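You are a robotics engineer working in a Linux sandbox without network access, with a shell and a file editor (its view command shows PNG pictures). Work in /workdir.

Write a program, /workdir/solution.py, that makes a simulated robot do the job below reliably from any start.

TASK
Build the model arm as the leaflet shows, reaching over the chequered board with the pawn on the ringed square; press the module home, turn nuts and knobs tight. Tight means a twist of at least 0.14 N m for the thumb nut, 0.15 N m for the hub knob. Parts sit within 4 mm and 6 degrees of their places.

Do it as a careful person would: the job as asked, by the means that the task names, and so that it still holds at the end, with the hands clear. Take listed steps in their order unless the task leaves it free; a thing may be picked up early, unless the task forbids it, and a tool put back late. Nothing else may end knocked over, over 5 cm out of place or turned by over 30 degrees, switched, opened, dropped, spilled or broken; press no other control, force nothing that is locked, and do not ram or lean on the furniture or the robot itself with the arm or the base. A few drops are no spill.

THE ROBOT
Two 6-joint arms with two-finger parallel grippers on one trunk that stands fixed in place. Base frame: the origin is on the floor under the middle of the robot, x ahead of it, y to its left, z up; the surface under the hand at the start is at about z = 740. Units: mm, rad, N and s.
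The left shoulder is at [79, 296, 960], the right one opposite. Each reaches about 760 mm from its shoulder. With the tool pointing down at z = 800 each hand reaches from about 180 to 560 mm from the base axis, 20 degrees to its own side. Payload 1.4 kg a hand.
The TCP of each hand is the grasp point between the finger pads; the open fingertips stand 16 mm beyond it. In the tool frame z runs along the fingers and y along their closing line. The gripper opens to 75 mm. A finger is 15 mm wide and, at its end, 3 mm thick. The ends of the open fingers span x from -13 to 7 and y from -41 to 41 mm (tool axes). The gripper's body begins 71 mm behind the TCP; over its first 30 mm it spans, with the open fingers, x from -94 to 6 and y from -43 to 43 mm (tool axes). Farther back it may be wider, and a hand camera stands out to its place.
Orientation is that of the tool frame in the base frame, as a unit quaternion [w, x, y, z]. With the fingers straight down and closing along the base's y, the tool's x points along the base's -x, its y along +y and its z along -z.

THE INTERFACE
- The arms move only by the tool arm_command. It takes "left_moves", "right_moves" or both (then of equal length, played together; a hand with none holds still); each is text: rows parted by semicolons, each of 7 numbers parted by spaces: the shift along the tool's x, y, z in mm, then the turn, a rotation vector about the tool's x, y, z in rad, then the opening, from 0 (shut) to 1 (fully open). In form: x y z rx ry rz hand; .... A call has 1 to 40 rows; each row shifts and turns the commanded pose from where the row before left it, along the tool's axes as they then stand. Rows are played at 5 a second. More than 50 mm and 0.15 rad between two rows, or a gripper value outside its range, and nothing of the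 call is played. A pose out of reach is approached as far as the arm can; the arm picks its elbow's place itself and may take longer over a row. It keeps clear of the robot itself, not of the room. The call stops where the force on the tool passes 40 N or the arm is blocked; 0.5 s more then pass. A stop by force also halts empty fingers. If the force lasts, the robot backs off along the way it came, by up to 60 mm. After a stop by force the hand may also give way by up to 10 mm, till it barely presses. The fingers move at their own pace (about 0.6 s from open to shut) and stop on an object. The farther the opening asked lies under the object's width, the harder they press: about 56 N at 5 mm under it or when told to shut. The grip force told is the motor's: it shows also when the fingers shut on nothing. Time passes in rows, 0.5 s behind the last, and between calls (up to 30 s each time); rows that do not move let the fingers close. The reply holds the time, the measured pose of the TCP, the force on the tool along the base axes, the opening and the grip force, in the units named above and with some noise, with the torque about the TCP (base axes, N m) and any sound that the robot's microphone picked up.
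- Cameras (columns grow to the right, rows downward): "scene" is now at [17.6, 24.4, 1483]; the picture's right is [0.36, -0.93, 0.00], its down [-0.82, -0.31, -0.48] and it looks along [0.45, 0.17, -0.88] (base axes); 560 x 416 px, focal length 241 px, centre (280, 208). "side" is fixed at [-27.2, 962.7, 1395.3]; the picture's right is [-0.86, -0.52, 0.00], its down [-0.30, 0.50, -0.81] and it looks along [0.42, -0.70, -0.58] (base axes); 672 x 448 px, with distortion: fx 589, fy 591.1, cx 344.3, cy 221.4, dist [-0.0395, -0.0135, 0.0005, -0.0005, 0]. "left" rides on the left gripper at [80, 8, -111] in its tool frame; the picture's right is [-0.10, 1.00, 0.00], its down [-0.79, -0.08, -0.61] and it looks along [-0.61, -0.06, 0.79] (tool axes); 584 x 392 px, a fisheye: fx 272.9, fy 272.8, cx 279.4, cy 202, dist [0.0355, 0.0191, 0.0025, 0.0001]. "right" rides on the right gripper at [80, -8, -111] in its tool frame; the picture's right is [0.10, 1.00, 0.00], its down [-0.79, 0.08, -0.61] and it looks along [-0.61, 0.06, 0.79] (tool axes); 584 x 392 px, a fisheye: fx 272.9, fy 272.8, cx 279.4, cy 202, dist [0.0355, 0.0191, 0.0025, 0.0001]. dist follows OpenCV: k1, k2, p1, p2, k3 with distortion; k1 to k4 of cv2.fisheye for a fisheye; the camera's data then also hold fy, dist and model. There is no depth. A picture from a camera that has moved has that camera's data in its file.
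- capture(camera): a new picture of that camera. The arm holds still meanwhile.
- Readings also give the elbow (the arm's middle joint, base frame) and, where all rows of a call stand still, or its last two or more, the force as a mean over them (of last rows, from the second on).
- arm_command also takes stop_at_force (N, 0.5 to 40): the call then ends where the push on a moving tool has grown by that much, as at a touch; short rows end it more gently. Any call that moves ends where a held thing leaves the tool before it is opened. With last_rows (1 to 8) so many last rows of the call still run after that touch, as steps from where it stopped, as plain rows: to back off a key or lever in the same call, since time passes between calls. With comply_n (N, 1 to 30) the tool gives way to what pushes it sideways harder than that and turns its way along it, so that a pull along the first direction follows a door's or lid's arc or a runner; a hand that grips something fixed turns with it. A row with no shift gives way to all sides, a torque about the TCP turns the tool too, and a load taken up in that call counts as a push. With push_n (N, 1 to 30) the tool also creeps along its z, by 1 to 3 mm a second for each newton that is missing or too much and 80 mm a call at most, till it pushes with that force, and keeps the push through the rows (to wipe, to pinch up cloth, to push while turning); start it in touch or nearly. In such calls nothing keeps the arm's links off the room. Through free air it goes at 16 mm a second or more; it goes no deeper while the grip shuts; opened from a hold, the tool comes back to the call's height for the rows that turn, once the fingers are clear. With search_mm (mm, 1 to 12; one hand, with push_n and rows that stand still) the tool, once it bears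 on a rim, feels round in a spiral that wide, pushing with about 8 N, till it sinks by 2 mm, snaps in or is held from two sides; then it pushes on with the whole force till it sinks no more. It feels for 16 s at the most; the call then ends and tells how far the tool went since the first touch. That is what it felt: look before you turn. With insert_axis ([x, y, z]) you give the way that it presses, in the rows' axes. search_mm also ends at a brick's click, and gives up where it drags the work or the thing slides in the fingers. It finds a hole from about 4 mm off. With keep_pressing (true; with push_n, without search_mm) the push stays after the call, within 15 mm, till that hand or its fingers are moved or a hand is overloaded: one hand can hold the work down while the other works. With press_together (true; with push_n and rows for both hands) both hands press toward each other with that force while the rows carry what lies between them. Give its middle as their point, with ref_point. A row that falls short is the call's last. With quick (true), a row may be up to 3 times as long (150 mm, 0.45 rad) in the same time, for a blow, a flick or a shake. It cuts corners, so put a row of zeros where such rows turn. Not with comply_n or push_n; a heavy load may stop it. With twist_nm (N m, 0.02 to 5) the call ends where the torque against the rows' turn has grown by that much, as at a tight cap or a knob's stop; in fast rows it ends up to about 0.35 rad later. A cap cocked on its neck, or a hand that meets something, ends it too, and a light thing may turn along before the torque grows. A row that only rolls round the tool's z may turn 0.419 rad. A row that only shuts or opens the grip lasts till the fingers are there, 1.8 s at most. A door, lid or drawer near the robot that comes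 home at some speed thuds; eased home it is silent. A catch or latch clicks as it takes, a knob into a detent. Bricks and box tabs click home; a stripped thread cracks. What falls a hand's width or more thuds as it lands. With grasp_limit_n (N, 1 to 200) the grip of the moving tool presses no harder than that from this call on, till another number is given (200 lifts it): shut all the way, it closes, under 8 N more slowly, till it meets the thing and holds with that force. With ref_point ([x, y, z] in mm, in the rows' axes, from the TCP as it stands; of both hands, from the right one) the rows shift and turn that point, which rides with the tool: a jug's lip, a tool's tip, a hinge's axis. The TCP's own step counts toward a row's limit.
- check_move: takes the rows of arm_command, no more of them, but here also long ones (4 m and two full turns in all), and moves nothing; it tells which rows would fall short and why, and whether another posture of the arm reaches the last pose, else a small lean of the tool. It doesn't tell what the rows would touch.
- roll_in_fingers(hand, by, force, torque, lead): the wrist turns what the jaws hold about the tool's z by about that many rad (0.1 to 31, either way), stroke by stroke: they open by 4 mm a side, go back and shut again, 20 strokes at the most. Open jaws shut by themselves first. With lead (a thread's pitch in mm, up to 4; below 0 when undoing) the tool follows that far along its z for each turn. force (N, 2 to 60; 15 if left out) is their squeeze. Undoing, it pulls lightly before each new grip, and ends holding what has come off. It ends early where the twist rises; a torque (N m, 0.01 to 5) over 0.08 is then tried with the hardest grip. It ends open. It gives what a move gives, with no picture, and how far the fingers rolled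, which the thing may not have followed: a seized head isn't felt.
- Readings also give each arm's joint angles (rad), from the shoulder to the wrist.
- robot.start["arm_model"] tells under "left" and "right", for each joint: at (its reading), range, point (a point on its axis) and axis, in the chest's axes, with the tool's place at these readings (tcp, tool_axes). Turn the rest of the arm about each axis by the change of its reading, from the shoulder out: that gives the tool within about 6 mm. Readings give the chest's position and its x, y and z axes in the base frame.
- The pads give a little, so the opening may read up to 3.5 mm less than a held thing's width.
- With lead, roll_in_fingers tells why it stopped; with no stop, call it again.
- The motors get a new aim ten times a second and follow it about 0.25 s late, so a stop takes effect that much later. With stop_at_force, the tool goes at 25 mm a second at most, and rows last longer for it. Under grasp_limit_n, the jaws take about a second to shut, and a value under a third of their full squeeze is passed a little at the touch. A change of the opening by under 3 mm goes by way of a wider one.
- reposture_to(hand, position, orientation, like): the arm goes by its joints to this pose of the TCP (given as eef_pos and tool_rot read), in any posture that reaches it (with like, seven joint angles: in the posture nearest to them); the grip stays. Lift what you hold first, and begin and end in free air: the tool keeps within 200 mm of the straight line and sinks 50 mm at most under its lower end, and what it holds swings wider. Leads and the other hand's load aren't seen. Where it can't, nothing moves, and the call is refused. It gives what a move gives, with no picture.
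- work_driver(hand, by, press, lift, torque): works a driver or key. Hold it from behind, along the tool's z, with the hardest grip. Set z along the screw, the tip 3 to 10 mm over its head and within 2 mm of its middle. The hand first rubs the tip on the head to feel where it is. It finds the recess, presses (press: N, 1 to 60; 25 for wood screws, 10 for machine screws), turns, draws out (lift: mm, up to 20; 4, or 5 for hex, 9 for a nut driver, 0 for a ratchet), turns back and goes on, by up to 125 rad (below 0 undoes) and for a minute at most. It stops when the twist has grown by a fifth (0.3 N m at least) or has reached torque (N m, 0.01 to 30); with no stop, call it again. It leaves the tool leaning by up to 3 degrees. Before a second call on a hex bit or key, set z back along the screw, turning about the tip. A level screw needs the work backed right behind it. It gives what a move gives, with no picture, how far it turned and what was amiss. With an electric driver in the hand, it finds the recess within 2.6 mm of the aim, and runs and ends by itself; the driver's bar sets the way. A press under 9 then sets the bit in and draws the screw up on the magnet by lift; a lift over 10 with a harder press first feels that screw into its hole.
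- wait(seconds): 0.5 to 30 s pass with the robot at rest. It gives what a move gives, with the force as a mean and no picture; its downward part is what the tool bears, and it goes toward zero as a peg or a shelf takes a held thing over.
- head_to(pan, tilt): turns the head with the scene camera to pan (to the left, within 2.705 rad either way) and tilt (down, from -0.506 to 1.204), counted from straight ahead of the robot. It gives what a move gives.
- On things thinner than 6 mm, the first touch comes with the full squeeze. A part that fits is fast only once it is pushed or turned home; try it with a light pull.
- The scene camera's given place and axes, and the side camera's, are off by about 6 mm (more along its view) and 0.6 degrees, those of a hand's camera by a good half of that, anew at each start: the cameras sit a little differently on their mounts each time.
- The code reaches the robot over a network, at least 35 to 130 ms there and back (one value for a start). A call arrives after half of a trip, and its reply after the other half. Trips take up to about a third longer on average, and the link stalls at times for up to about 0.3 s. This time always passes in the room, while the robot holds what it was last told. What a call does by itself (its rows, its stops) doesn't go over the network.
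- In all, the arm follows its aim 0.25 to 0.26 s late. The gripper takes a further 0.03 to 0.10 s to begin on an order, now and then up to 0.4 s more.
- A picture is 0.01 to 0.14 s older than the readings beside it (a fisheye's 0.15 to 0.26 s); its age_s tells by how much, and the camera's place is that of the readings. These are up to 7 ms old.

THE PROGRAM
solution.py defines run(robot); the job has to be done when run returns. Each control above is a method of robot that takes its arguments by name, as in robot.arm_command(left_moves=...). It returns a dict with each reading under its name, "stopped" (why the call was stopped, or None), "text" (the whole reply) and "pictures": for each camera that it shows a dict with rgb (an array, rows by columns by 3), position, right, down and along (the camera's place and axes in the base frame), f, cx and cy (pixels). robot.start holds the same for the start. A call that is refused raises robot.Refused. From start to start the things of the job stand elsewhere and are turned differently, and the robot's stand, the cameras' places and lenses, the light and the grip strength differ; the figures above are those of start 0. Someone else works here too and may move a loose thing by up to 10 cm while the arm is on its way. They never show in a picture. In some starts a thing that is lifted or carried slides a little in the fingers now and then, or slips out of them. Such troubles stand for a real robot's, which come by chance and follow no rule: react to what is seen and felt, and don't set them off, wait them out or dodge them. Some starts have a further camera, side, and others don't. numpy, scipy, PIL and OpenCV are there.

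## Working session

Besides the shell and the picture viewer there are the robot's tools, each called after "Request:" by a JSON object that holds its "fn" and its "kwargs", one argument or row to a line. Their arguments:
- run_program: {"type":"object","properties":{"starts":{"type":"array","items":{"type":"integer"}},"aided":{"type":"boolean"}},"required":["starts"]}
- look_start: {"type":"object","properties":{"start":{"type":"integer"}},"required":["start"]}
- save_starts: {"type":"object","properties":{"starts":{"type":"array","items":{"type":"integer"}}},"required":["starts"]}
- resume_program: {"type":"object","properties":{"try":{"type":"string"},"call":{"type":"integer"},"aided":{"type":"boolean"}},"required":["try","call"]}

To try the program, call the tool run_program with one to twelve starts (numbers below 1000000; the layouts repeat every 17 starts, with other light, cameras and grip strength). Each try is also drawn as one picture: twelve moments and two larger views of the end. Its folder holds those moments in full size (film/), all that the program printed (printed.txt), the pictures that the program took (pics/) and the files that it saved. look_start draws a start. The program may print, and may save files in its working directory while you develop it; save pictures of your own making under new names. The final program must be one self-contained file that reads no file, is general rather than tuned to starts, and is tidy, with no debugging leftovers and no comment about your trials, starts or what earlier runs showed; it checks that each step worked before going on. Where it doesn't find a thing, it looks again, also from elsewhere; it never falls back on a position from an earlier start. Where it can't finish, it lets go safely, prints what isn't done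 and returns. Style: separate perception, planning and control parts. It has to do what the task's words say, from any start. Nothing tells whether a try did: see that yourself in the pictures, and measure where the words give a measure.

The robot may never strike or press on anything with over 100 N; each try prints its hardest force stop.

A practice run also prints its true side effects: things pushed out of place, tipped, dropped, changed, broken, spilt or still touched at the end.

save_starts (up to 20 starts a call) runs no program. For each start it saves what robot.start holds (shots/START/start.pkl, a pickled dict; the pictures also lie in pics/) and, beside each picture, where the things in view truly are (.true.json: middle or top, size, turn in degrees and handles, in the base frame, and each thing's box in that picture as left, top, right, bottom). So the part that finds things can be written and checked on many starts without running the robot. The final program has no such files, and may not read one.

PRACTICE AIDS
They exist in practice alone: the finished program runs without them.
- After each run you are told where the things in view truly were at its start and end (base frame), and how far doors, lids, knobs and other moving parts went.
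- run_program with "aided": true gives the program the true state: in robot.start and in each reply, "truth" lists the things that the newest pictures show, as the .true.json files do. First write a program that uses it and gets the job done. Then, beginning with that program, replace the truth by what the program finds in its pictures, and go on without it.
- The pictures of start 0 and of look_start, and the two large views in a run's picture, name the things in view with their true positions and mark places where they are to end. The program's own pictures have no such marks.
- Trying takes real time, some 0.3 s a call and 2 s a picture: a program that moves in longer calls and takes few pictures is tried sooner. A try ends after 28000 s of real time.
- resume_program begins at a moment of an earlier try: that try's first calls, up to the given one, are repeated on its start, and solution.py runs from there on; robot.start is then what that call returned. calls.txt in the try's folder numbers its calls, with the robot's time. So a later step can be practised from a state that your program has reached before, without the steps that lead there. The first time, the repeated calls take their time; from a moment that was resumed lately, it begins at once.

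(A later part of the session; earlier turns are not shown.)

```bash
cd /workdir; cat src/c_kit.py; sed -n 288,310p src/j_builder.py
```

```text
@dataclass(frozen=True)
class Grip:
    """Two faces to hold a part by: their middle, the line between them and the tips' height.

    For more reach the jaws may come down askew and bring the part round as they
    shut: by `swing` about the vertical and by `roll` about the faces' length.
    """
    x: float
    y: float
    across: str
    width: float
    tip: float
    cost: float = 0.0
    swing: float = 0.0
    roll: float = 0.0

    @property
    def askew(self):
        return bool(self.swing or self.roll)


@dataclass(eq=False)
class Kind:
    """A kind of part, upright or fallen; `turns` is how often it looks the same in a full turn.

    A fallen part has the pose `lie` in a level frame on the table, in which its grips are
    given. A quarter turn makes it the kind `righted`.
    """
    shape: Shape
    turns: int
    colours: tuple
    grips: tuple = ()
    lie: np.ndarray = field(default_factory=make_pose)
    righted: "Kind" = None

    @cached_property
    def resting(self):
        """The shape in the level frame."""
        return self.shape.at(self.lie)

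    def settled(self, pose, level):
        """The pose at rest on a level surface that is nearest to this one."""
        frame = pose @ inverse(self.lie)
        return level_pose(*frame[:2, 3], level, yaw_of(frame)) @ self.lie


def bar_grips(across, width, places):
    """Grips across a bar at places along it, of which the first is the best."""
    return tuple(Grip(place * (across == "y"), place * (across == "x"), across, width, 1.2,
                      abs(place - places[0]) / 50 + np.sqrt(abs(swing) / 30) + abs(roll) * (2.2 if swing else 0.8),
                      swing * DEG, roll * 3.3 / (width + 3))
                 for place in places for swing in range(-60, 61, 12) for roll in (0, -1, 1))


def hub_holes(z):
    return hole(0, 0, z, 5.5) + joined(hole(x, y, z, 4.6) for x, y in four(8.48, 8.48))


# A colour is a range of hue (degrees), of saturation and of brightness, with the table as grey 1.
GREY = ((-180, 360), (0, 0.2), (0.55, 9))
BLACK = ((-180, 360), (0, 0.25), (0, 0.6))
WOOD = ((15, 48), (0.3, 0.75), (0.4, 9))
YELLOW = ((32, 62), (0.4, 1), (0.4, 9))
ORANGE = ((5, 28), (0.5, 1), (0.4, 9))
RED = ((-20, 12), (0.3, 1), (0.3, 9))
PURPLE = ((255, 310), (0.25, 1), (0.2, 9))
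BLUE = ((200, 240), (0.3, 1), (0.2, 9))
GREEN = ((120, 170), (0.3, 1), (0.2, 9))

TABLE_Z = 740.0
ROUND = 24
BOARD_TOP = 20.0
SHOULDER_X, SHOULDER_Y, POST_Y = -90.0, 47.0, 33.0
BASEBOARD = Kind(
    box(0, 0, 309.5, 189.4, 2.5, 19.3, 0.5) + chequer(67, -11, 20.1, 18)
    + rectangle(67, -11, 20.1, 157.7, 157.7, outside=1)
    + pocket(SHOULDER_X - 10, SHOULDER_Y, 43.2, 23.2, 2.65, 20, 39.8)
    + pocket(-42, -45.1, 33.7, 59.7, 2.45, 20, 26.5)
    + joined(cylinder(SHOULDER_X, SHOULDER_Y + y, 11.8, 20, 54.9)
             + pin(SHOULDER_X, SHOULDER_Y + y, 5, 54.9, 74) for y in (-POST_Y, POST_Y))
    + joined(cylinder(x - 110.1, y - 53, 7.5, 20, 24.5) + pin(x - 110.1, y - 53, 4.6, 24.5, 31, top=3.2)
             for x, y in four(26, 16)),
    1, (WOOD, RED))
PAWN = Kind(
    cone(0, 0, 0, 3, 13.6, 13.6) + circle(0, 0, 0.5, 13.6) + cone(0, 0, 4, 14, 10.4, 5.4)
    + cone(0, 0, 14.3, 16, 8.8, 8.8, 0.5) + cone(0, 0, 19, 22.5, 8.6, 8.6)
    + cone(0, 0, 22.5, 25, 8, 4, 0.3) + circle(0, 0, 21.8, 8.4),
    ROUND, (BLACK,), (Grip(0, 0, "y", 9, 10),))
BATTERY = Kind(
    box(0, 0, 32, 58, 0, 18.3) + joined(line((-15, y, 18.3), (15, y, 18.3)) for y in (-11.8, 11.8)),
    2, (YELLOW, BLACK), (Grip(0, 0, "x", 32, 9.5), Grip(0, 0, "y", 58, 9.5, 0.2)))
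DRIVER_BOARD = Kind(
    box(0, 0, 62, 42, 0, 1.6, rounding=2) + joined(hole(x, y, 1.6, 4.8) for x, y in four(26, 16))
    + box(8, 0, 15.7, 7.8, 1.6, 7.8) + box(-24.5, 0, 8.9, 17.9, 1.6, 14.8)
    + cylinder(-12, 12, 7.2, 1.6, 13),
    1, (BLUE, GREEN), (Grip(8, 0, "y", 8, 2.5), Grip(-24.5, 0, "y", 18, 5, 0.2),
                       Grip(8, 0, "x", 16, 2.5, 0.3), Grip(-24.5, 0, "x", 9, 5, 0.3)))
MODULE = Kind(
    box(0, 0, 22.4, 14.5, 0, 18) + rectangle(0, 0, 18, 14.3, 10.3, outside=-1),
    2, (RED,), (Grip(0, 0, "y", 15, 7), Grip(0, 0, "x", 22, 7, 0.1)))
SERVO_SHAPE = (
    box(0, 0, 39.9, 20, 0, 35) + box(0, 0, 54, 18.2, 24.5, 26.8) + cylinder(10, 0, 15.6, 35, 43)
    + box(10, 0, 7.8, 7.8, 43, 50.7) + pin(10, 0, 5, 50.7, 72, 2)
    + joined(circle(x, y, 26.8, 3.1) for x, y in four(23.7, 4.8)))
SERVO_GRIPS = (Grip(0, 0, "y", 20, 23.5), Grip(0, 0, "x", 54, 19, 0.4), Grip(10, 0, "any", 5, 54, 0.9))
SHOULDER_SERVO = Kind(SERVO_SHAPE, 1, (BLACK,), SERVO_GRIPS)
ELBOW_SERVO = Kind(SERVO_SHAPE, 1, (BLUE,), SERVO_GRIPS)
CLAMP_BAR = Kind(
    box(0, 0, 24.9, 87.8, 0, 6.7, rounding=5) + hole(0, 0, 6.7, 17.3)
    + hole(0, -POST_Y, 6.7, 6) + hole(0, POST_Y, 6.7, 6),
    2, (GREY,), bar_grips("x", 25, (0, -22, 22)))
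THUMB_NUT = Kind(cylinder(0, 0, 20.4, 3, 14.2) + hole(0, 0, 14.2, 4.9) + cylinder(0, 0, 12, 0, 3),
                 ROUND, (YELLOW,), (Grip(0, 0, "y", 21, 5),))
HORN = Kind(
    cylinder(0, 0, 33.9, 0, 8.8) + rectangle(0, 0, 8.8, 7.95, 7.95, 3)
    + joined(pin(x, y, 4.25, 8.8, 15) for x, y in four(8.48, 8.48)),
    4, (GREY,), (Grip(0, 0, "any", 34, 1.2),))
UPPER_ARM = Kind(
    box(34, 0, 220, 31.05, 0, 7.2, rounding=4) + pocket(120, 0, 43.4, 23.3, 2.65, 7.2, 27.2) + hub_holes(7.2)
    + cylinder(-58, 0, 29.3, 7.2, 11.7) + pin(-58, 0, 7.9, 11.7, 46.8),
    1, (ORANGE,), bar_grips("y", 31, (20, 0, 45, -25, 70))
    + (Grip(-58, 0, "any", 8, 15, 1.2), Grip(120, 0, "x", 51, 10, 1.4)))
HUB_KNOB = Kind(cylinder(0, 0, 25, 0.6, 14.2) + hole(0, 0, 14.2, 5) + block(0, 0, 9, 9, 0, 0.6),
                ROUND, (BLACK,), (Grip(0, 0, "y", 25, 4),))
COUNTERWEIGHT = Kind(cylinder(0, 0, 30.2, 0, 14.9) + hole(0, 0, 14.9, 8.5),
                     ROUND, (YELLOW,), (Grip(0, 0, "y", 30, 4),))
FOREARM = Kind(
    box(19.1, 0, 162, 28.8, 0, 7.2, rounding=4) + pocket(85, 0, 23.6, 17.6, 2.6, 7.2, 17.5)
    + pocket(-45, 0, 25.9, 15, 1.9, 7.2, 16.2) + hub_holes(7.2),
    1, (GREEN,), bar_grips("y", 29, (15, 0, 50)))
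MODEL_GRIPPER = Kind(
    box(0, 0, 27.9, 21.8, 75, 88.2) + box(0, 0, 20, 14, 45.1, 75)
    + joined(box(6.5 * side, 0, 3, 10, 8.2, 45.1, 0.7) + box(6 * side, 0, 4, 10, 0, 8.2, 0.7)
             + line((8 * side, -5, 8.2), (8 * side, 5, 8.2), 2) for side in (-1, 1))
    + cylinder(0, 0, 10.8, 88.2, 91.4) + pin(0, 0, 4, 91.4, 102, top=3.4),
    2, (BLACK,), (Grip(0, 0, "y", 22, 78.5), Grip(0, 0, "x", 28, 78.5)))
STAND_SHAPE = box(0, 0, 60, 60, 0, 6.3) + pocket(0, 0, 24.6, 18.6, 7.2, 6.3, 61)
STAND_FLOOR, STAND_DEPTH = 8.0, 53.0
LOADED_STAND = Kind(STAND_SHAPE + MODEL_GRIPPER.shape.at(level_pose(z=STAND_FLOOR)), 2, (WOOD,))
FINGER_SERVO = Kind(
    box(0, 0, 23, 11.95, 0, 22.9) + cylinder(0, 0, 10.9, 22.9, 25.8) + pin(0, 0, 4, 25.8, 37, top=3.4),
    2, (PURPLE,), (Grip(0, 0, "y", 12, 12.5), Grip(0, 0, "x", 23, 12.5, 0.1),
                  Grip(0, 0, "any", 4, 28, 0.9)))
PUSH_ROD = Kind(
    box(0, 0, 142, 12, 0, 6.6, rounding=3) + hole(-65, 0, 6.6, 5.3) + hole(65, 0, 6.6, 5.3),
    2, (GREY,), bar_grips("y", 12, (0, -25, 25, -50, 50, -64, 64)))

# The quarter turns after which a dropped part may come to rest.
FALLS = {PAWN: (1,), BATTERY: (1,), MODULE: (1, 2), SHOULDER_SERVO: (1, -1), ELBOW_SERVO: (1, -1),
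         THUMB_NUT: (1, 2), HUB_KNOB: (1,), COUNTERWEIGHT: (1,), MODEL_GRIPPER: (1,), FINGER_SERVO: (1,)}
# Where, along x, a part is held from bottom to top if not at its middle, and its height there.
SHOULDERS = {SHOULDER_SERVO: (-11, 35), ELBOW_SERVO: (-11, 35)}


def toppled(kind, grip, quarters, righted):
    """The kind of a part that has fallen over about the line between a grip's faces.

    It is stood up by these faces; by its bottom and top it can be drawn out of a tight spot.
    """
    axis = np.eye(3)["xy".index(grip.across)]
    lie = min((kind.shape.grounded(make_pose(axes=rotation(axis * (90 * quarters + more) * DEG)))
               for more in range(-20, 21)), key=lambda pose: transform(pose, kind.shape.centre_of_mass)[2])
    spots = transform(lie, [UP * (grip.tip + higher) for higher in (3, 6)])
    grips = tuple(Grip(x, y, grip.across, grip.width, max(z - 7, 1.2), 0.2 * index)
                  for index, (x, y, z) in enumerate(spots))
    if quarters == 2:
        return Kind(kind.shape, kind.turns, kind.colours, grips, lie, righted)
    aside, height = SHOULDERS.get(kind, (0, round(kind.shape.height)))
    x, y, z = transform(lie, (aside, 0, height / 2))
    lengthwise = Grip(x, y, "y" if grip.across == "x" else "x", height, max(z - 7, 1.2), 1.0)
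    return Kind(kind.shape, 1, kind.colours, (*grips, lengthwise), lie, righted)


@cache
def lies_of(kind):
    """A kind of part upright, and in each of the ways that it may lie after a fall."""
    lies = [kind]
    for grip, quarters in itertools.product(kind.grips, FALLS.get(kind, ())):
        if grip.across != "any":
            lies.append(toppled(kind, grip, quarters, lies[-1] if quarters == 2 else kind))
    return lies


@cache
def firmly_held(kind):
    """A kind of part with only those grips by which it can be twisted."""
    return replace(kind, grips=tuple(grip for grip in kind.grips if grip.across != "any" and not grip.askew))


def lie_at(kind, pose):
    """The kind, upright or fallen, of a part that has this pose."""
    return min(lies_of(kind), key=lambda lie: tilt_of(pose @ inverse(lie.lie)))


@dataclass(eq=False)
class Step:
    """A part and its seat on an earlier one, which it first meets `entry` above the seat.

    A part that is pressed or screwed home slides down only till `drive` above its seat.
    `hurdle` is how much higher than the entry it has to pass on its way there. A part that
    sits on the pins of others is centred on these.
    """
    name: str
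    kind: Kind
    base: str
    seat: np.ndarray
    entry: float
    landmarks: tuple = ()
    drive: float = 0.0
    hurdle: float = 0.0
    pins: tuple = ()


BOARD, STAND = "baseboard", "stand"
SCREWED = (THUMB_NUT, HUB_KNOB)
LINKS = (UPPER_ARM, FOREARM)
BARS, BAR_HEIGHT = (*LINKS, CLAMP_BAR, PUSH_ROD), 6.8
SHOULDER_PARTS = ("clamp bar", "shoulder servo")
ELBOW_PARTS = ("upper arm", "elbow servo")
STEPS = (
    Step("pawn", PAWN, BOARD, level_pose(40, -38, BOARD_TOP), 0),
    Step("battery", BATTERY, BOARD, level_pose(-42, -45, BOARD_TOP), 6.5),
    Step("driver board", DRIVER_BOARD, BOARD, level_pose(-110, -53, 25), 6),
    Step("module", MODULE, "driver board", level_pose(8, 0, 1.8), 6, ("driver board",), drive=2),
    Step("shoulder servo", SHOULDER_SERVO, BOARD, level_pose(SHOULDER_X - 10, SHOULDER_Y, BOARD_TOP), 20),
    Step("clamp bar", CLAMP_BAR, BOARD, level_pose(SHOULDER_X, SHOULDER_Y, 55.4), 18.6, hurdle=18),
    Step("first thumb nut", THUMB_NUT, BOARD, level_pose(SHOULDER_X, SHOULDER_Y + POST_Y, 62.2), 11.8,
         drive=5.3),
    Step("second thumb nut", THUMB_NUT, BOARD, level_pose(SHOULDER_X, SHOULDER_Y - POST_Y, 62.2), 11.8,
         drive=5.3),
    Step("shoulder horn", HORN, "shoulder servo", level_pose(10, 0, 43.5), 28.5, SHOULDER_PARTS),
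    Step("upper arm", UPPER_ARM, "shoulder servo", level_pose(10, 0, 53.1), 18.9,
         (*SHOULDER_PARTS, "shoulder horn"), pins=("shoulder horn",)),
    Step("shoulder knob", HUB_KNOB, "shoulder servo", level_pose(10, 0, 60.2), 11.8,
         ("upper arm", "shoulder servo"), drive=5.3),
    Step("first counterweight", COUNTERWEIGHT, "upper arm", level_pose(-58, 0, 12), 35, ("upper arm",)),
    Step("second counterweight", COUNTERWEIGHT, "upper arm", level_pose(-58, 0, 27), 20, ("upper arm",)),
    Step("elbow servo", ELBOW_SERVO, "upper arm", level_pose(120, 0, 7), 20, ("upper arm",)),
    Step("elbow horn", HORN, "elbow servo", level_pose(10, 0, 43.5), 28.5, ELBOW_PARTS),
    Step("forearm", FOREARM, "elbow servo", level_pose(10, 0, 53.1, -90 * DEG), 18.9,
         (*ELBOW_PARTS, "elbow horn"), pins=("elbow horn",)),
    Step("elbow knob", HUB_KNOB, "elbow servo", level_pose(10, 0, 60.2), 11.8, ("forearm", *ELBOW_PARTS),
         drive=5.3),
    Step("model gripper", MODEL_GRIPPER, "forearm", level_pose(85, 0, -57.2), 75, ("forearm",)),
    Step("finger servo", FINGER_SERVO, "forearm", level_pose(-45, 0, 7.4), 9, ("forearm",)),
    Step("push rod", PUSH_ROD, "forearm", level_pose(20, 0, 34.2), 10.4,
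         ("forearm", "finger servo", "model gripper"), pins=("finger servo", "model gripper")),
)
STEP_OF = {step.name: step for step in STEPS}
STOWING = Step("model gripper", MODEL_GRIPPER, STAND, level_pose(z=STAND_FLOOR), STAND_DEPTH, (STAND,))


def leaflet_pose(thing):
    """The pose on the baseboard that the leaflet shows for a part."""
    return np.eye(4) if thing == BOARD else leaflet_pose(STEP_OF[thing].base) @ STEP_OF[thing].seat


LEAFLET_SHAPE = (box(149, 0, 298, 422, -3, 0, 0) + rectangle(149, 0, 0, 298, 422)).at(
    make_pose(axes=rotation((0, -60 * DEG, 0))))
        """Presses the held part harder and harder till it snaps in."""
        arms, side = self.arms, self.side
        for force in PRESS_FORCES:
            if not arms.heard_snap:
                arms.glide(side, stepped(arms.reading(side), force * arms.sag(side, seat[:3, 3])), 6)
                log('  press', force, sv(self.offset_from(seat)), arms.reply[side + '_force'])  #DEV
        return arms.heard_snap

    # ----- turning

    def screw(self, step):
        """Turns a nut or knob down, stroke by stroke, till it is tight on two strokes running.

        The first strokes are short and high, while the arm's trim adapts to them.
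        """
        arms, world = self.arms, self.world
        grip = Grip(0, 0, "y", step.kind.grips[0].width, 6.5)
        seat = levelled(world.seat(step))
        side, first, angle = self.planner(step.name).stroke(grip, seat)
        if not angle:
            raise Setback("there is no room to turn it")
        log(' stroke', side, angle / DEG, np.arccos(-first[2, 2]) / DEG)  #DEV
        grasp, opening = inverse(seat) @ first, grip.width + 2 * STROKE_GAP
```

```bash
cd /workdir; cat src/i_hands.py; cat src/e_world.py; cat dev.py; cat t105.py
```

```text
# =============================================================================
# Control: looking and moving about
# =============================================================================

# Poses of a hand as bearing (degrees, outward), radius, height and lean (degrees).
PARKED = (35, 290, 935, -8)
INNER_LOOKOUTS = ((-38, 420, 930, 8), (-35, 520, 930, 22), (-45, 290, 930, -8), (-5, 290, 930, -8))
OUTER_LOOKOUTS = ((-5, 420, 930, 8), (-10, 520, 930, 22), (25, 520, 930, 22), (30, 420, 930, 8), PARKED)
HEAD_POSES = ((0.1, 0.95), (-0.15, 1.05), (0.35, 0.85))
NUDGE = on_table(3, 1.5)
SHAKE = spread([1.5, 1.5, 1], [2, 2, 3])


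class BoardLost(Setback):
    """The baseboard is not where it was."""


class Scout:
    """Moves the hands through free air, one at a time, and finds things with their cameras."""

    def __init__(self, robot):
        self.robot = robot
        self.arms = Arms(robot)
        self.belief = self.arms.belief
        self.world = World(self.belief)
        self.side = None
        self.held = None
        self.tried_grips = []

    def planner(self, *without):
        return Planner({side: self.belief.reach(side) for side in SIDES}, self.world.all_but(*without),
                       self.tried_grips)

    def load(self):
        """The held part's shape in the tool frame."""
        return self.world.shapes[self.held].at(self.belief.poses[self.held]) if self.held else Shape()

    def travel(self, side, goal, opening=None):
        """Takes a hand, with what it holds, to a pose; the other hand makes way first."""
        if self.side not in (None, side):
            self.park()
        self.side = side
        hull = hand_hull(round(max(self.arms.width(side), opening or 0))) + self.load()
        if opening is not None:
            self.arms.openings[side] = opening
        for _ in range(3):
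            corners = self.planner(self.held).path(side, self.belief.tool(side), goal, hull, PATH_GAP)
            if corners is None:
                break
            with contextlib.suppress(OutOfReach):
                return self.arms.follow(side, corners, goal)
        raise Setback("there is no free way")

    def park(self):
        if self.side:
            self.travel(self.side, self.lookout(self.side, PARKED))
            self.side = self.side if self.held else None

    def rise(self, height, **options):
        """Lifts the working hand straight up, leaning it if that is beyond its reach."""
        tool = self.belief.tool(self.side)
        goal = raised(tool, height)
        if self.belief.reach(self.side).margin(goal) < 0:
            goal = lifted(self.belief.reach(self.side), tool, goal[2, 3], np.inf)
        self.arms.trims[self.side][2] += 3
        with contextlib.suppress(OutOfReach):
            self.arms.move(self.side, goal, **options)

    def capture(self, camera):
        return self.robot.capture(camera=camera)["pictures"][camera]

    def look(self, upsets):
        """Takes a picture with the working hand, and fits the baseboard and other things to it.

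        `upsets` gives for each thing the covariance of a step that it may have made.
        """
        arms, side = self.arms, self.side
        for _ in range(2):
            view, fits = View(self.capture(side)), {}
            for thing, upset in {BOARD: NUDGE, **upsets}.items():
                fits[thing] = self.world.observe(self.world.aim(view, side, arms.width(side)), side, thing, upset)
                if fits[BOARD].samples > 300 and fits[BOARD].support < 0.42:
                    break
            else:
                return fits
            arms.play({side: [arms.commands[side]] * 4})
        raise BoardLost("the baseboard is not where it was")

    def snapshot(self, side, upset=None):
        """A picture with all that it takes to aim it later; the baseboard in it is put to use now."""
        shot = View(self.capture(side)), side, self.arms.width(side), self.belief.postures[side]
        self.world.observe(self.world.aim(*shot), side, BOARD, upset)
        return shot

    def lookout(self, side, place):
        return self.arms.kinematics[side].pose_at(*place)

    def scan(self, finder):
        """The pose that a finder first makes out as the head looks round, or None."""
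        for pan, tilt in HEAD_POSES:
            self.robot.head_to(pan=pan, tilt=tilt)
            pose = finder(View(self.capture("scene")))
            if pose is not None:
                return pose
        return None

    def survey(self):
        """Finds the baseboard and the parts, and learns the arms' errors on the way."""
        arms, world = self.arms, self.world
        unsure = [side for side in SIDES
                  if not world.mount_camera(side, self.robot.start["pictures"][side], arms.width(side))]
        arms.sweep({side: self.lookout(side, PARKED) for side in SIDES})
        for side in unsure:
            world.mount_camera(side, self.capture(side), arms.width(side))
        board = self.scan(find_baseboard)
        if board is None:
            raise Setback("the baseboard is nowhere to be seen")
        leaflet = self.scan(lambda view: find_leaflet(view, board))
        world.add(BOARD, BASEBOARD.shape, board, on_table(8, 1.0))
        rounds = [((side,), place) for side in SIDES for place in INNER_LOOKOUTS]
        shots = []
        for sides, place in rounds + [(SIDES, place) for place in OUTER_LOOKOUTS]:
            arms.sweep({side: self.lookout(side, place) for side in sides})
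            shots += [self.snapshot(side) for side in sides]
        views = [world.aim(*shot) for shot in shots]
        if leaflet is not None:
            guess = self.belief.pose(BOARD) @ inverse(board) @ leaflet
            world.scenery = LEAFLET_SHAPE.at(settle_leaflet(views, level_pose(*guess[:2, 3], TABLE_Z, yaw_of(guess))))
        table_map = TableMap(views, world.all_but())
        world.table = table_map.table * (cv2.dilate(footprint(world.scenery), round_kernel(5)) == 0)
        world.find(views, STEPS)
        world.scenery += table_map.clutter(world.all_but())
        log('missing', [step.name for step in STEPS if step.name not in world.shapes])  #DEV

    def overlook(self, side, point, aside=0.0, back=40.0):
        """Takes a hand high above and somewhat short of a point, if it can get there."""
        reach, obstacles = self.belief.reach(side), self.planner(self.held).obstacles
        hull = hand_hull(FULL_OPENING) + self.load()
        offset = point - reach.arm.base
        radius = np.clip(norm(offset[:2]) - back, 270, 540)
        bearing = (np.arctan2(offset[1], offset[0]) + aside / radius) / DEG * np.sign(reach.arm.base[1])
        tool = reach.arm.pose_at(bearing, radius, 0, np.interp(radius, (290, 420, 540), (-8, 8, 24)))
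        for height in (890, 930, 970, 1010):
            pose = lifted(reach, tool, height, np.inf)
            if reach.margin(pose) > LEAST_MARGIN and obstacles.gap(hull, pose, 25) >= 25:
                self.travel(side, pose, None if self.held else FULL_OPENING)
                return True
        return False

    def refind_board(self):
        """Finds the baseboard anew, with all that is mounted on it."""
        self.park()
        belief, board = self.belief, self.scan(find_baseboard)
        self.world.move(BOARD, belief.pose(BOARD) if board is None else board, on_table(10, 1.5))
        for side in SIDES:
            if side == belief.carriers.get(self.held, side) and self.overlook(side, belief.pose(BOARD)[:3, 3]):
                self.snapshot(side, NUDGE)

    def seek(self, step):
        """Looks for a lost part: round where it was last seen, round the baseboard, and all over the table.

        A faint likeness counts only when there is nothing better anywhere.
        """
        def around(point):
            side = min(SIDES, key=lambda side: self.arms.kinematics[side].radius_of(point))
            return [(side, point, *offsets) for offsets in ((70, 20), (0, 120), (-70, 20))]

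        world, board = self.world, self.belief.pose(BOARD)
        near = around(world.last_seen.get(step.name, board[:3, 3]))
        middle = [lookout for y in (90, -90) for lookout in around(board[:3, 3] + (0, y, 0))]
        everywhere = [(side, self.lookout(side, place)[:3, 3], 0, 0)
                      for side in SIDES for place in INNER_LOOKOUTS + OUTER_LOOKOUTS]
        shots = []
        for lookouts in (near, middle, everywhere, []):
            shots += [self.snapshot(side, NUDGE) for side, *place in lookouts if self.overlook(side, *place)]
            views = [world.aim(*shot) for shot in shots]
            if views and world.find_lost(views, step, SURE_SUPPORT if lookouts else GOOD_SUPPORT + 0.04):
                log('found', step.name, self.belief.pose(step.name)[:3, 3], self.belief.pose(step.name)[:3, 2])  #DEV
                return
        raise Setback("the part is nowhere to be seen")
# =============================================================================
# Perception: keeping track of the things
# =============================================================================

CAMERAS = {side: f"{side} camera" for side in SIDES}
GOOD_SUPPORT, SURE_SUPPORT = 0.5, 0.64


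def on_table(shift, turn_deg):
    """Covariance of a step that keeps a thing flat on what it stands on."""
    return spread([shift, shift, 0.05], [0.03, 0.03, turn_deg])


def model_doubt(shape, pose, eye):
    """How far a fit may be off because the shape's sizes are not exact."""
    ray = transform(pose, shape.middle) - eye
    doubt = spread(0.15, 0.03 + 10 / shape.radius ** 1.15)
    doubt[:3, :3] += np.outer(ray, ray) * (0.12 / shape.radius) ** 2
    return doubt


class World:
    """The things on the table, with the belief about where they are."""

    def __init__(self, belief):
        self.belief = belief
        self.shapes, self.last_seen = {}, {}
        self.mounted = [BOARD]
        self.scenery = Shape()
        self.table = np.zeros(MAP_SIZE, np.uint8)

    def add(self, thing, shape, pose, doubt, moves_with=None):
        self.shapes[thing] = shape
        self.belief.put(thing, pose, doubt, moves_with)

    def lose(self, *things):
        for thing in things:
            self.last_seen[thing] = transform(self.belief.pose(thing), self.shapes.pop(thing).middle)

    def all_but(self, *things):
        return joined([self.scenery] + [shape.at(self.belief.pose(thing))
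                                        for thing, shape in self.shapes.items() if thing not in things])

    def find(self, views, steps):
        """Enters the parts of these steps that the views show."""
        steps = list(steps)
        for thorough in (False, True):
            if steps:
                wanted = [self._sought(step) for step in steps]
                found = find_parts(TableMap(views, self.all_but()), self.table, wanted, thorough)
                for kind, pose in sorted(found, key=lambda entry: -entry[1][1, 3]):
                    self._enter(steps.pop(wanted.index(kind)), kind, pose)
                    wanted.remove(kind)

    def find_lost(self, views, step, least_support):
        """Enters a part if the views show it, any way up, on the table or the baseboard; tells whether they do."""
        slab, *fixtures = BASEBOARD.shape.at(self.belief.pose(BOARD)).solids
        table = TableMap(views, self.all_but()), self.table
        board = TableMap(views, self.all_but(BOARD) + Shape(fixtures), TABLE_Z + BOARD_TOP), footprint(Shape([slab]))
        for surface, thorough in ((table, False), (board, False), (table, True)):
            for kind, pose in find_parts(*surface, [self._sought(step)], thorough, True, least_support):
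                self._enter(step, kind, pose)
                return True
        return False

    def _sought(self, step):
        return LOADED_STAND if step.kind is MODEL_GRIPPER and STAND not in self.shapes else step.kind

    def _enter(self, step, kind, pose):
        doubt = on_table(4, 3 + 100 / kind.shape.radius * (kind.turns != ROUND))
        if kind is LOADED_STAND:
            self.add(STAND, STAND_SHAPE, pose, doubt)
            self.add(step.name, step.kind.shape, raised(pose, STAND_FLOOR), spread(0.5, [1, 1, 3]), STAND)
        else:
            self.add(step.name, kind.shape, pose, doubt)

    def riders(self, thing):
        """A thing with all that is mounted on it."""
        return [thing] + [rider for other in self.mounted if other != BOARD and STEP_OF[other].base == thing
                          for rider in self.riders(other)]

    def move(self, thing, pose, doubt):
        """A thing has gone to about this pose, with all that is mounted on it."""
        riders, motion = self.riders(thing), pose @ inverse(self.belief.pose(thing))
        self.belief.poses.update({rider: motion @ self.belief.pose(rider) for rider in riders})
        self.belief.loosen(riders, doubt)

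    def jostle(self, thing):
        """A mounted part, and each of those that bear it, may have moved within its play."""
        bearer = thing
        while bearer in STEP_OF:
            step = STEP_OF[bearer]
            self.belief.loosen(self.riders(bearer), spread([0.3, 0.3, 0.1], [0.25, 0.25, 0.7]))
            self.belief.measure(bearer, step.base, self.belief.pose(step.base) @ step.seat,
                                spread([1.8, 1.8, 1.2], [2.5, 2.5, 9]))
            bearer = step.base
        self.belief.loosen(self.riders(BOARD), on_table(0.15, 0.05))

    def mount_camera(self, side, picture, opening):
        """Works out how a hand's camera sits, from where it shows the fingers."""
        view, tool = View(picture), self.belief.postures[side].pose
        fit = locate(view, finger_outline(opening), tool, spread([2.5, 2.5, 4], 0.35, view.pose), count=4)
        seen = fit.support > GOOD_SUPPORT
        mount = inverse(fit.pose if seen else tool) @ view.pose
        tool = self.belief.tool(side)
        self.belief.put(CAMERAS[side], tool @ mount, spread(0.01, 0.01), side, side)
        self.belief.loosen([CAMERAS[side]], spread(0.5 if seen else 3, 0.3), tool[:3, 3])
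        log('mount', side, fit.support)  #DEV
        return seen

    def aim(self, view, side, opening, posture=None):
        """Gives a hand's view the pose that it is now believed to have been taken from."""
        tool = self.belief.tool(side, posture)
        view.pose = tool @ self.belief.poses[CAMERAS[side]]
        view.hand = hand_shape(opening).at(tool)
        return view

    def observe(self, view, side, thing, upset=None):
        """Corrects the belief about a thing, if the view shows it; returns the fit.

        `upset` is the covariance of a step that the thing may or may not have made.
        """
        belief, camera, shape = self.belief, CAMERAS[side], self.shapes[thing]
        pose, others = belief.pose(thing), self.all_but(thing)
        doubt = belief.doubt(thing, camera) + model_doubt(shape, pose, view.eye)
        fit = locate(view, shape, pose, doubt, others, 3)
        enough = 16 if thing != BOARD else 800 if np.trace(doubt[:3, :3]) > 30 else 150
        far = locate(view, shape, pose, doubt + upset, others, 4) if upset is not None else fit
        log('  see', thing, '%.2f/%.2f n%d s%.0f' % (fit.support, far.support, fit.samples, fit.surprise), sv(step_between(pose, fit.pose)), sv(step_between(pose, far.pose)) if far.support > fit.support + 0.03 else '')  #DEV
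        if far.samples >= enough and far.support > max(fit.support + self.wariness(thing, far), GOOD_SUPPORT) or (
                upset is not None and fit.surprise > 25 and far.support > GOOD_SUPPORT):
            belief.loosen(self.riders(thing), upset)
            fit, doubt = far, doubt + upset
            log('  UPSET', thing)  #DEV
        if shape is PAWN.shape and thing in self.mounted and not looks_dark(view, shape, fit.pose):
            fit.support = 0.0
        fit.good = fit.samples >= enough and fit.support > GOOD_SUPPORT + 0.05 * (thing == BOARD)
        note_fit(view, thing, fit)  #DEV
        if fit.good:
            belief.learn(thing, camera, doubt, fit.pose, fit.covariance)
        return fit

    def wariness(self, thing, fit):
        """How much more support than the expected pose a fit needs to show that a thing has moved."""
        chance, step = 0.04 + (fit.samples + 1) ** -0.5, STEP_OF.get(thing)
        if thing not in self.mounted:
            return chance if self.belief.carriers[thing] else 0.06
        if thing == BOARD or step.kind in LINKS:
            return chance
        astray = norm(transform(inverse(self.seat(step)) @ fit.pose, UP * step.entry)[:2])
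        return chance + np.interp(astray, (2, 4), (0, 0.15))

    def seat(self, step):
        """The pose that a step's part is to have."""
        seat = self.belief.pose(step.base) @ step.seat
        if len(step.pins) == 1:
            seat[:2, 3] = transform(self.belief.pose(*step.pins), HORN.shape.middle)[:2]
        elif step.pins:
            first, second = (transform(self.belief.pose(thing), UP * self.shapes[thing].height)
                             for thing in step.pins)
            seat = level_pose(*(first + second)[:2] / 2, seat[2, 3], np.arctan2(*(second - first)[1::-1]))
        return seat

    def misfit(self, step):
        """How far a part is from its seat: sideways, upward and in tilt."""
        offset = inverse(self.seat(step)) @ self.belief.pose(step.name)
        return np.array([norm(offset[:2, 3]), offset[2, 3], tilt_of(offset)])

    def leaflet_seat(self, thing):
        return self.belief.pose(BOARD) @ leaflet_pose(thing)

    def skew(self, thing):
        """How far a part is turned from the way that the leaflet shows it."""
        return wrap(yaw_of(self.belief.pose(thing)) - yaw_of(self.leaflet_seat(thing)))
import glob,pickle,os,sys,time,json
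os.environ.setdefault('OPENBLAS_NUM_THREADS','1')
for _f in sorted(glob.glob('/workdir/src/*.py')): exec(compile(open(_f).read(),_f,'exec'))
from mont import mont
np.set_printoptions(suppress=True,precision=2,linewidth=170)
def shots(f):
    o=[];h=open(f,'rb')
    while True:
        try:o.append(pickle.load(h))
        except Exception: return o
def overlay(view,shapes,others=None,size=500,pad=12,gamma=0.7,box_=None):
    others=others or Shape()
    px=[view.visible_edges(s,others)[1] for s in shapes]; a=np.concatenate(px)
    if len(a)==0: a=np.array([[0,0],[583,391.]])
    c=(a.min(0)+a.max(0))/2; h=(a.max(0)-a.min(0)).max()/2+pad
    if box_ is not None: c,h=np.array(box_[:2],float),box_[2]
    s=size/(2*h); M=np.array([[s,0,size/2-s*c[0]],[0,s,size/2-s*c[1]]])
    im=cv2.warpAffine(view.image,M,(size,size),flags=cv2.INTER_CUBIC)
    im=np.ascontiguousarray((255*(im.clip(0,255)/255)**gamma).astype(np.uint8)[...,::-1])
    for p,col in zip(px,[(0,255,0),(255,0,255),(255,255,0),(0,0,255)]*9):
        for u in p@M[:,:2].T+M[:,2]: cv2.circle(im,tuple(np.rint(u*16).astype(int)),12,col,-1,cv2.LINE_AA,4)
    return im
def sv(step): return np.r_[step[:3],step[3:]/DEG].round(2)
def record(d):
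    R=shots(d+'/rec.pkl'); fs=sorted((int(os.path.basename(f).split('_')[0]),f) for f in glob.glob(d+'/pics/*.png'))
    caps=[c for c in R if c['name']=='capture']
    for c,(i,f) in zip(caps,fs[len(fs)-len(caps):]): c['file']=f
    return pickle.load(open(d+'/start.pkl','rb')),R
def picture(d,c):
    (k,p),=c['reply']['pictures'].items(); return k,dict(p,rgb=cv2.imread(c['file'])[...,::-1])

_LOG={}
def log(*a):
    a=[str(x).replace('np.float64','') if isinstance(x,list) else x for x in a]
    if 'f' in _LOG:
        R=_LOG['R']; print('%d t%.0f'%(R.n,R.last['t']),*[np.round(x,2) if isinstance(x,float) else ('['+' '.join('%.1f'%y for y in x)+']') if isinstance(x,np.ndarray) and x.ndim==1 else x for x in a],file=_LOG['f'],flush=True)
def note_fit(view,thing,fit):
    if 'g' in _LOG: pickle.dump((_LOG['R'].n,thing,view.pose,fit.pose,fit.support,view.hand.solids),_LOG['g']); _LOG['g'].flush()
def start_log(robot):
    from rec import Rec
    R=Rec(robot); _LOG.update(R=R,f=open('log.txt','w'),g=open('fits.pkl','wb'),h=open('errs.pkl','wb')); R.log=log; return R

OPT={}
TRUE_NAME={BOARD:'chequered baseboard','pawn':'model pawn','battery':'battery pack','shoulder horn':'servo horn','elbow horn':'servo horn','first counterweight':'counterweight','second counterweight':'counterweight'}
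def truth_of(b,thing):
    T=[t for t in b.robot.truth if t['name']==TRUE_NAME.get(thing,thing)]
    m=transform(b.belief.pose(thing),b.world.shapes[thing].middle)
    return min(T,key=lambda t:norm(m-t['centre'])) if T else None
def check(b,thing,show=True):
    """Logs belief minus truth, both relative to the baseboard."""
    if 'f' not in _LOG or not getattr(b.robot,'truth',None) or thing not in b.world.shapes: return
    t,tb=truth_of(b,thing),truth_of(b,BOARD)
    if not t or not tb: return
    if thing==BOARD: return log('   truth board',tb['centre'],tb['yaw'],tb['tilt'])
    B=b.belief.pose(BOARD); TB=level_pose(*tb['centre'][:2],740,tb['yaw']*DEG)
    P=TB@inverse(B)@b.belief.pose(thing); m=transform(P,b.world.shapes[thing].middle); k=[s for s in STEPS if s.name==thing][0].kind
    e=np.r_[m-t['centre'],wrap(yaw_of(P)/DEG-t['yaw'],360/k.turns)*(k.turns!=ROUND)]
    ray=unit(transform(b.belief.pose(thing),b.world.shapes[thing].middle)-b.belief.pose(CAMERAS[b.side])[:3,3])
    pickle.dump((b.robot.n,thing,b.held==thing,e,ray,t,tb),_LOG['h']); _LOG['h'].flush()
    if show: log('   truth',thing,'err',e,'in board',transform(inverse(TB),t['centre']),'yaw',wrap(t['yaw']-tb['yaw'],360),'tilt',t['tilt'],'board',tb['centre'][:2],tb['yaw'])
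def save_state(b,i):
    r=b.robot; b.robot=b.arms.robot=None
    pickle.dump((i,_plain(b)),open('state_%d.pkl'%r.n,'wb')); b.robot=b.arms.robot=r; log('STATE',r.n,i)
def load_state(f,R):
    i,d=pickle.load(open(f,'rb')); b=Builder.__new__(Builder); b.__dict__.update(d); b.robot=b.arms.robot=R
    SH={s.name:s.kind.shape for s in STEPS}|{BOARD:BASEBOARD.shape,STAND:STAND_SHAPE}
    b.world.shapes={k:SH[k] for k in b.world.shapes}; return i,b

def quaternion_pose(position, quaternion):
    w, *vector = quaternion
    return make_pose(position, rotation(unit(vector) * 2 * np.arctan2(norm(vector), w)))
def _plain(b):
    import copy
    d={k:v for k,v in b.__dict__.items() if not callable(v)}; w=copy.copy(b.world); w.__dict__={k:v for k,v in w.__dict__.items() if not callable(v)}; d['world']=w; return d
from dev import *
i,b=load_state('/workdir/runs/031_start175/state_369.pkl',None); st=STEPS[4]; t0=time.time()
pl=b.planner(st.name); src=b.berth(st); kind=lie_at(st.kind,src.pose)
r=pl.righting(kind,src,b.world.table)
print([(t.side,round(t.cost,1),t.grip,t.pick_opening,t.target.pose[:3,3]) for t in r],time.time()-t0)
```

```bash
cd /workdir; cat runs/033_start205/printed.txt | tail -30; ls runs/031_start171 | head -50; ls runs | tail -30
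```

```text
Setback with the elbow knob: the part is not where it was.
Setback with the pawn: the part does not sit right.
Setback with the forearm: stopped in row 8 (left hand): the held thing left the tool; the commanded pose is now the measured one.
Setback with the model gripper: the part does not go in.
Setback with the model gripper: there is no room to put the part down.
Setback with the model gripper: there is no room to put the part down.
Setback with the model gripper: there is no room to put the part down.
Setback with the model gripper: there is no room to put the part down.
Setback with the model gripper: there is no room to put the part down.
Setback with the model gripper: there is no room to put the part down.
Setback with the model gripper: there is no room to put the part down.
Setback with the model gripper: there is no room to put the part down.
Setback with the model gripper: there is no room to put the part down.
Stopped by Setback('there is no room to put the part down'). Not done: model gripper, finger servo, push rod.
Could not withdraw fully: Setback('there is no room to put the part down').
calls.txt
errs.pkl
film
film.png
fits.pkl
log.txt
pics
printed.txt
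rec.pkl
solution.py
start.pkl
state_143.pkl
state_164.pkl
state_184.pkl
state_210.pkl
state_230.pkl
state_249.pkl
state_36.pkl
state_369.pkl
state_458.pkl
state_478.pkl
state_500.pkl
state_584.pkl
state_640.pkl
state_660.pkl
state_682.pkl
state_719.pkl
state_754.pkl
state_859.pkl
state_882.pkl
state_903.pkl
state_955.pkl
030_start150
030_start151
030_start152
030_start158
030_start167
031_start170
031_start171
031_start172
031_start173
031_start174
031_start175
031_start176
031_start177
031_start180
031_start181
031_start182
031_start183
032_start175
033_start200
033_start201
033_start202
033_start203
033_start204
033_start205
033_start206
033_start207
033_start208
033_start209
033_start210
033_start211
```

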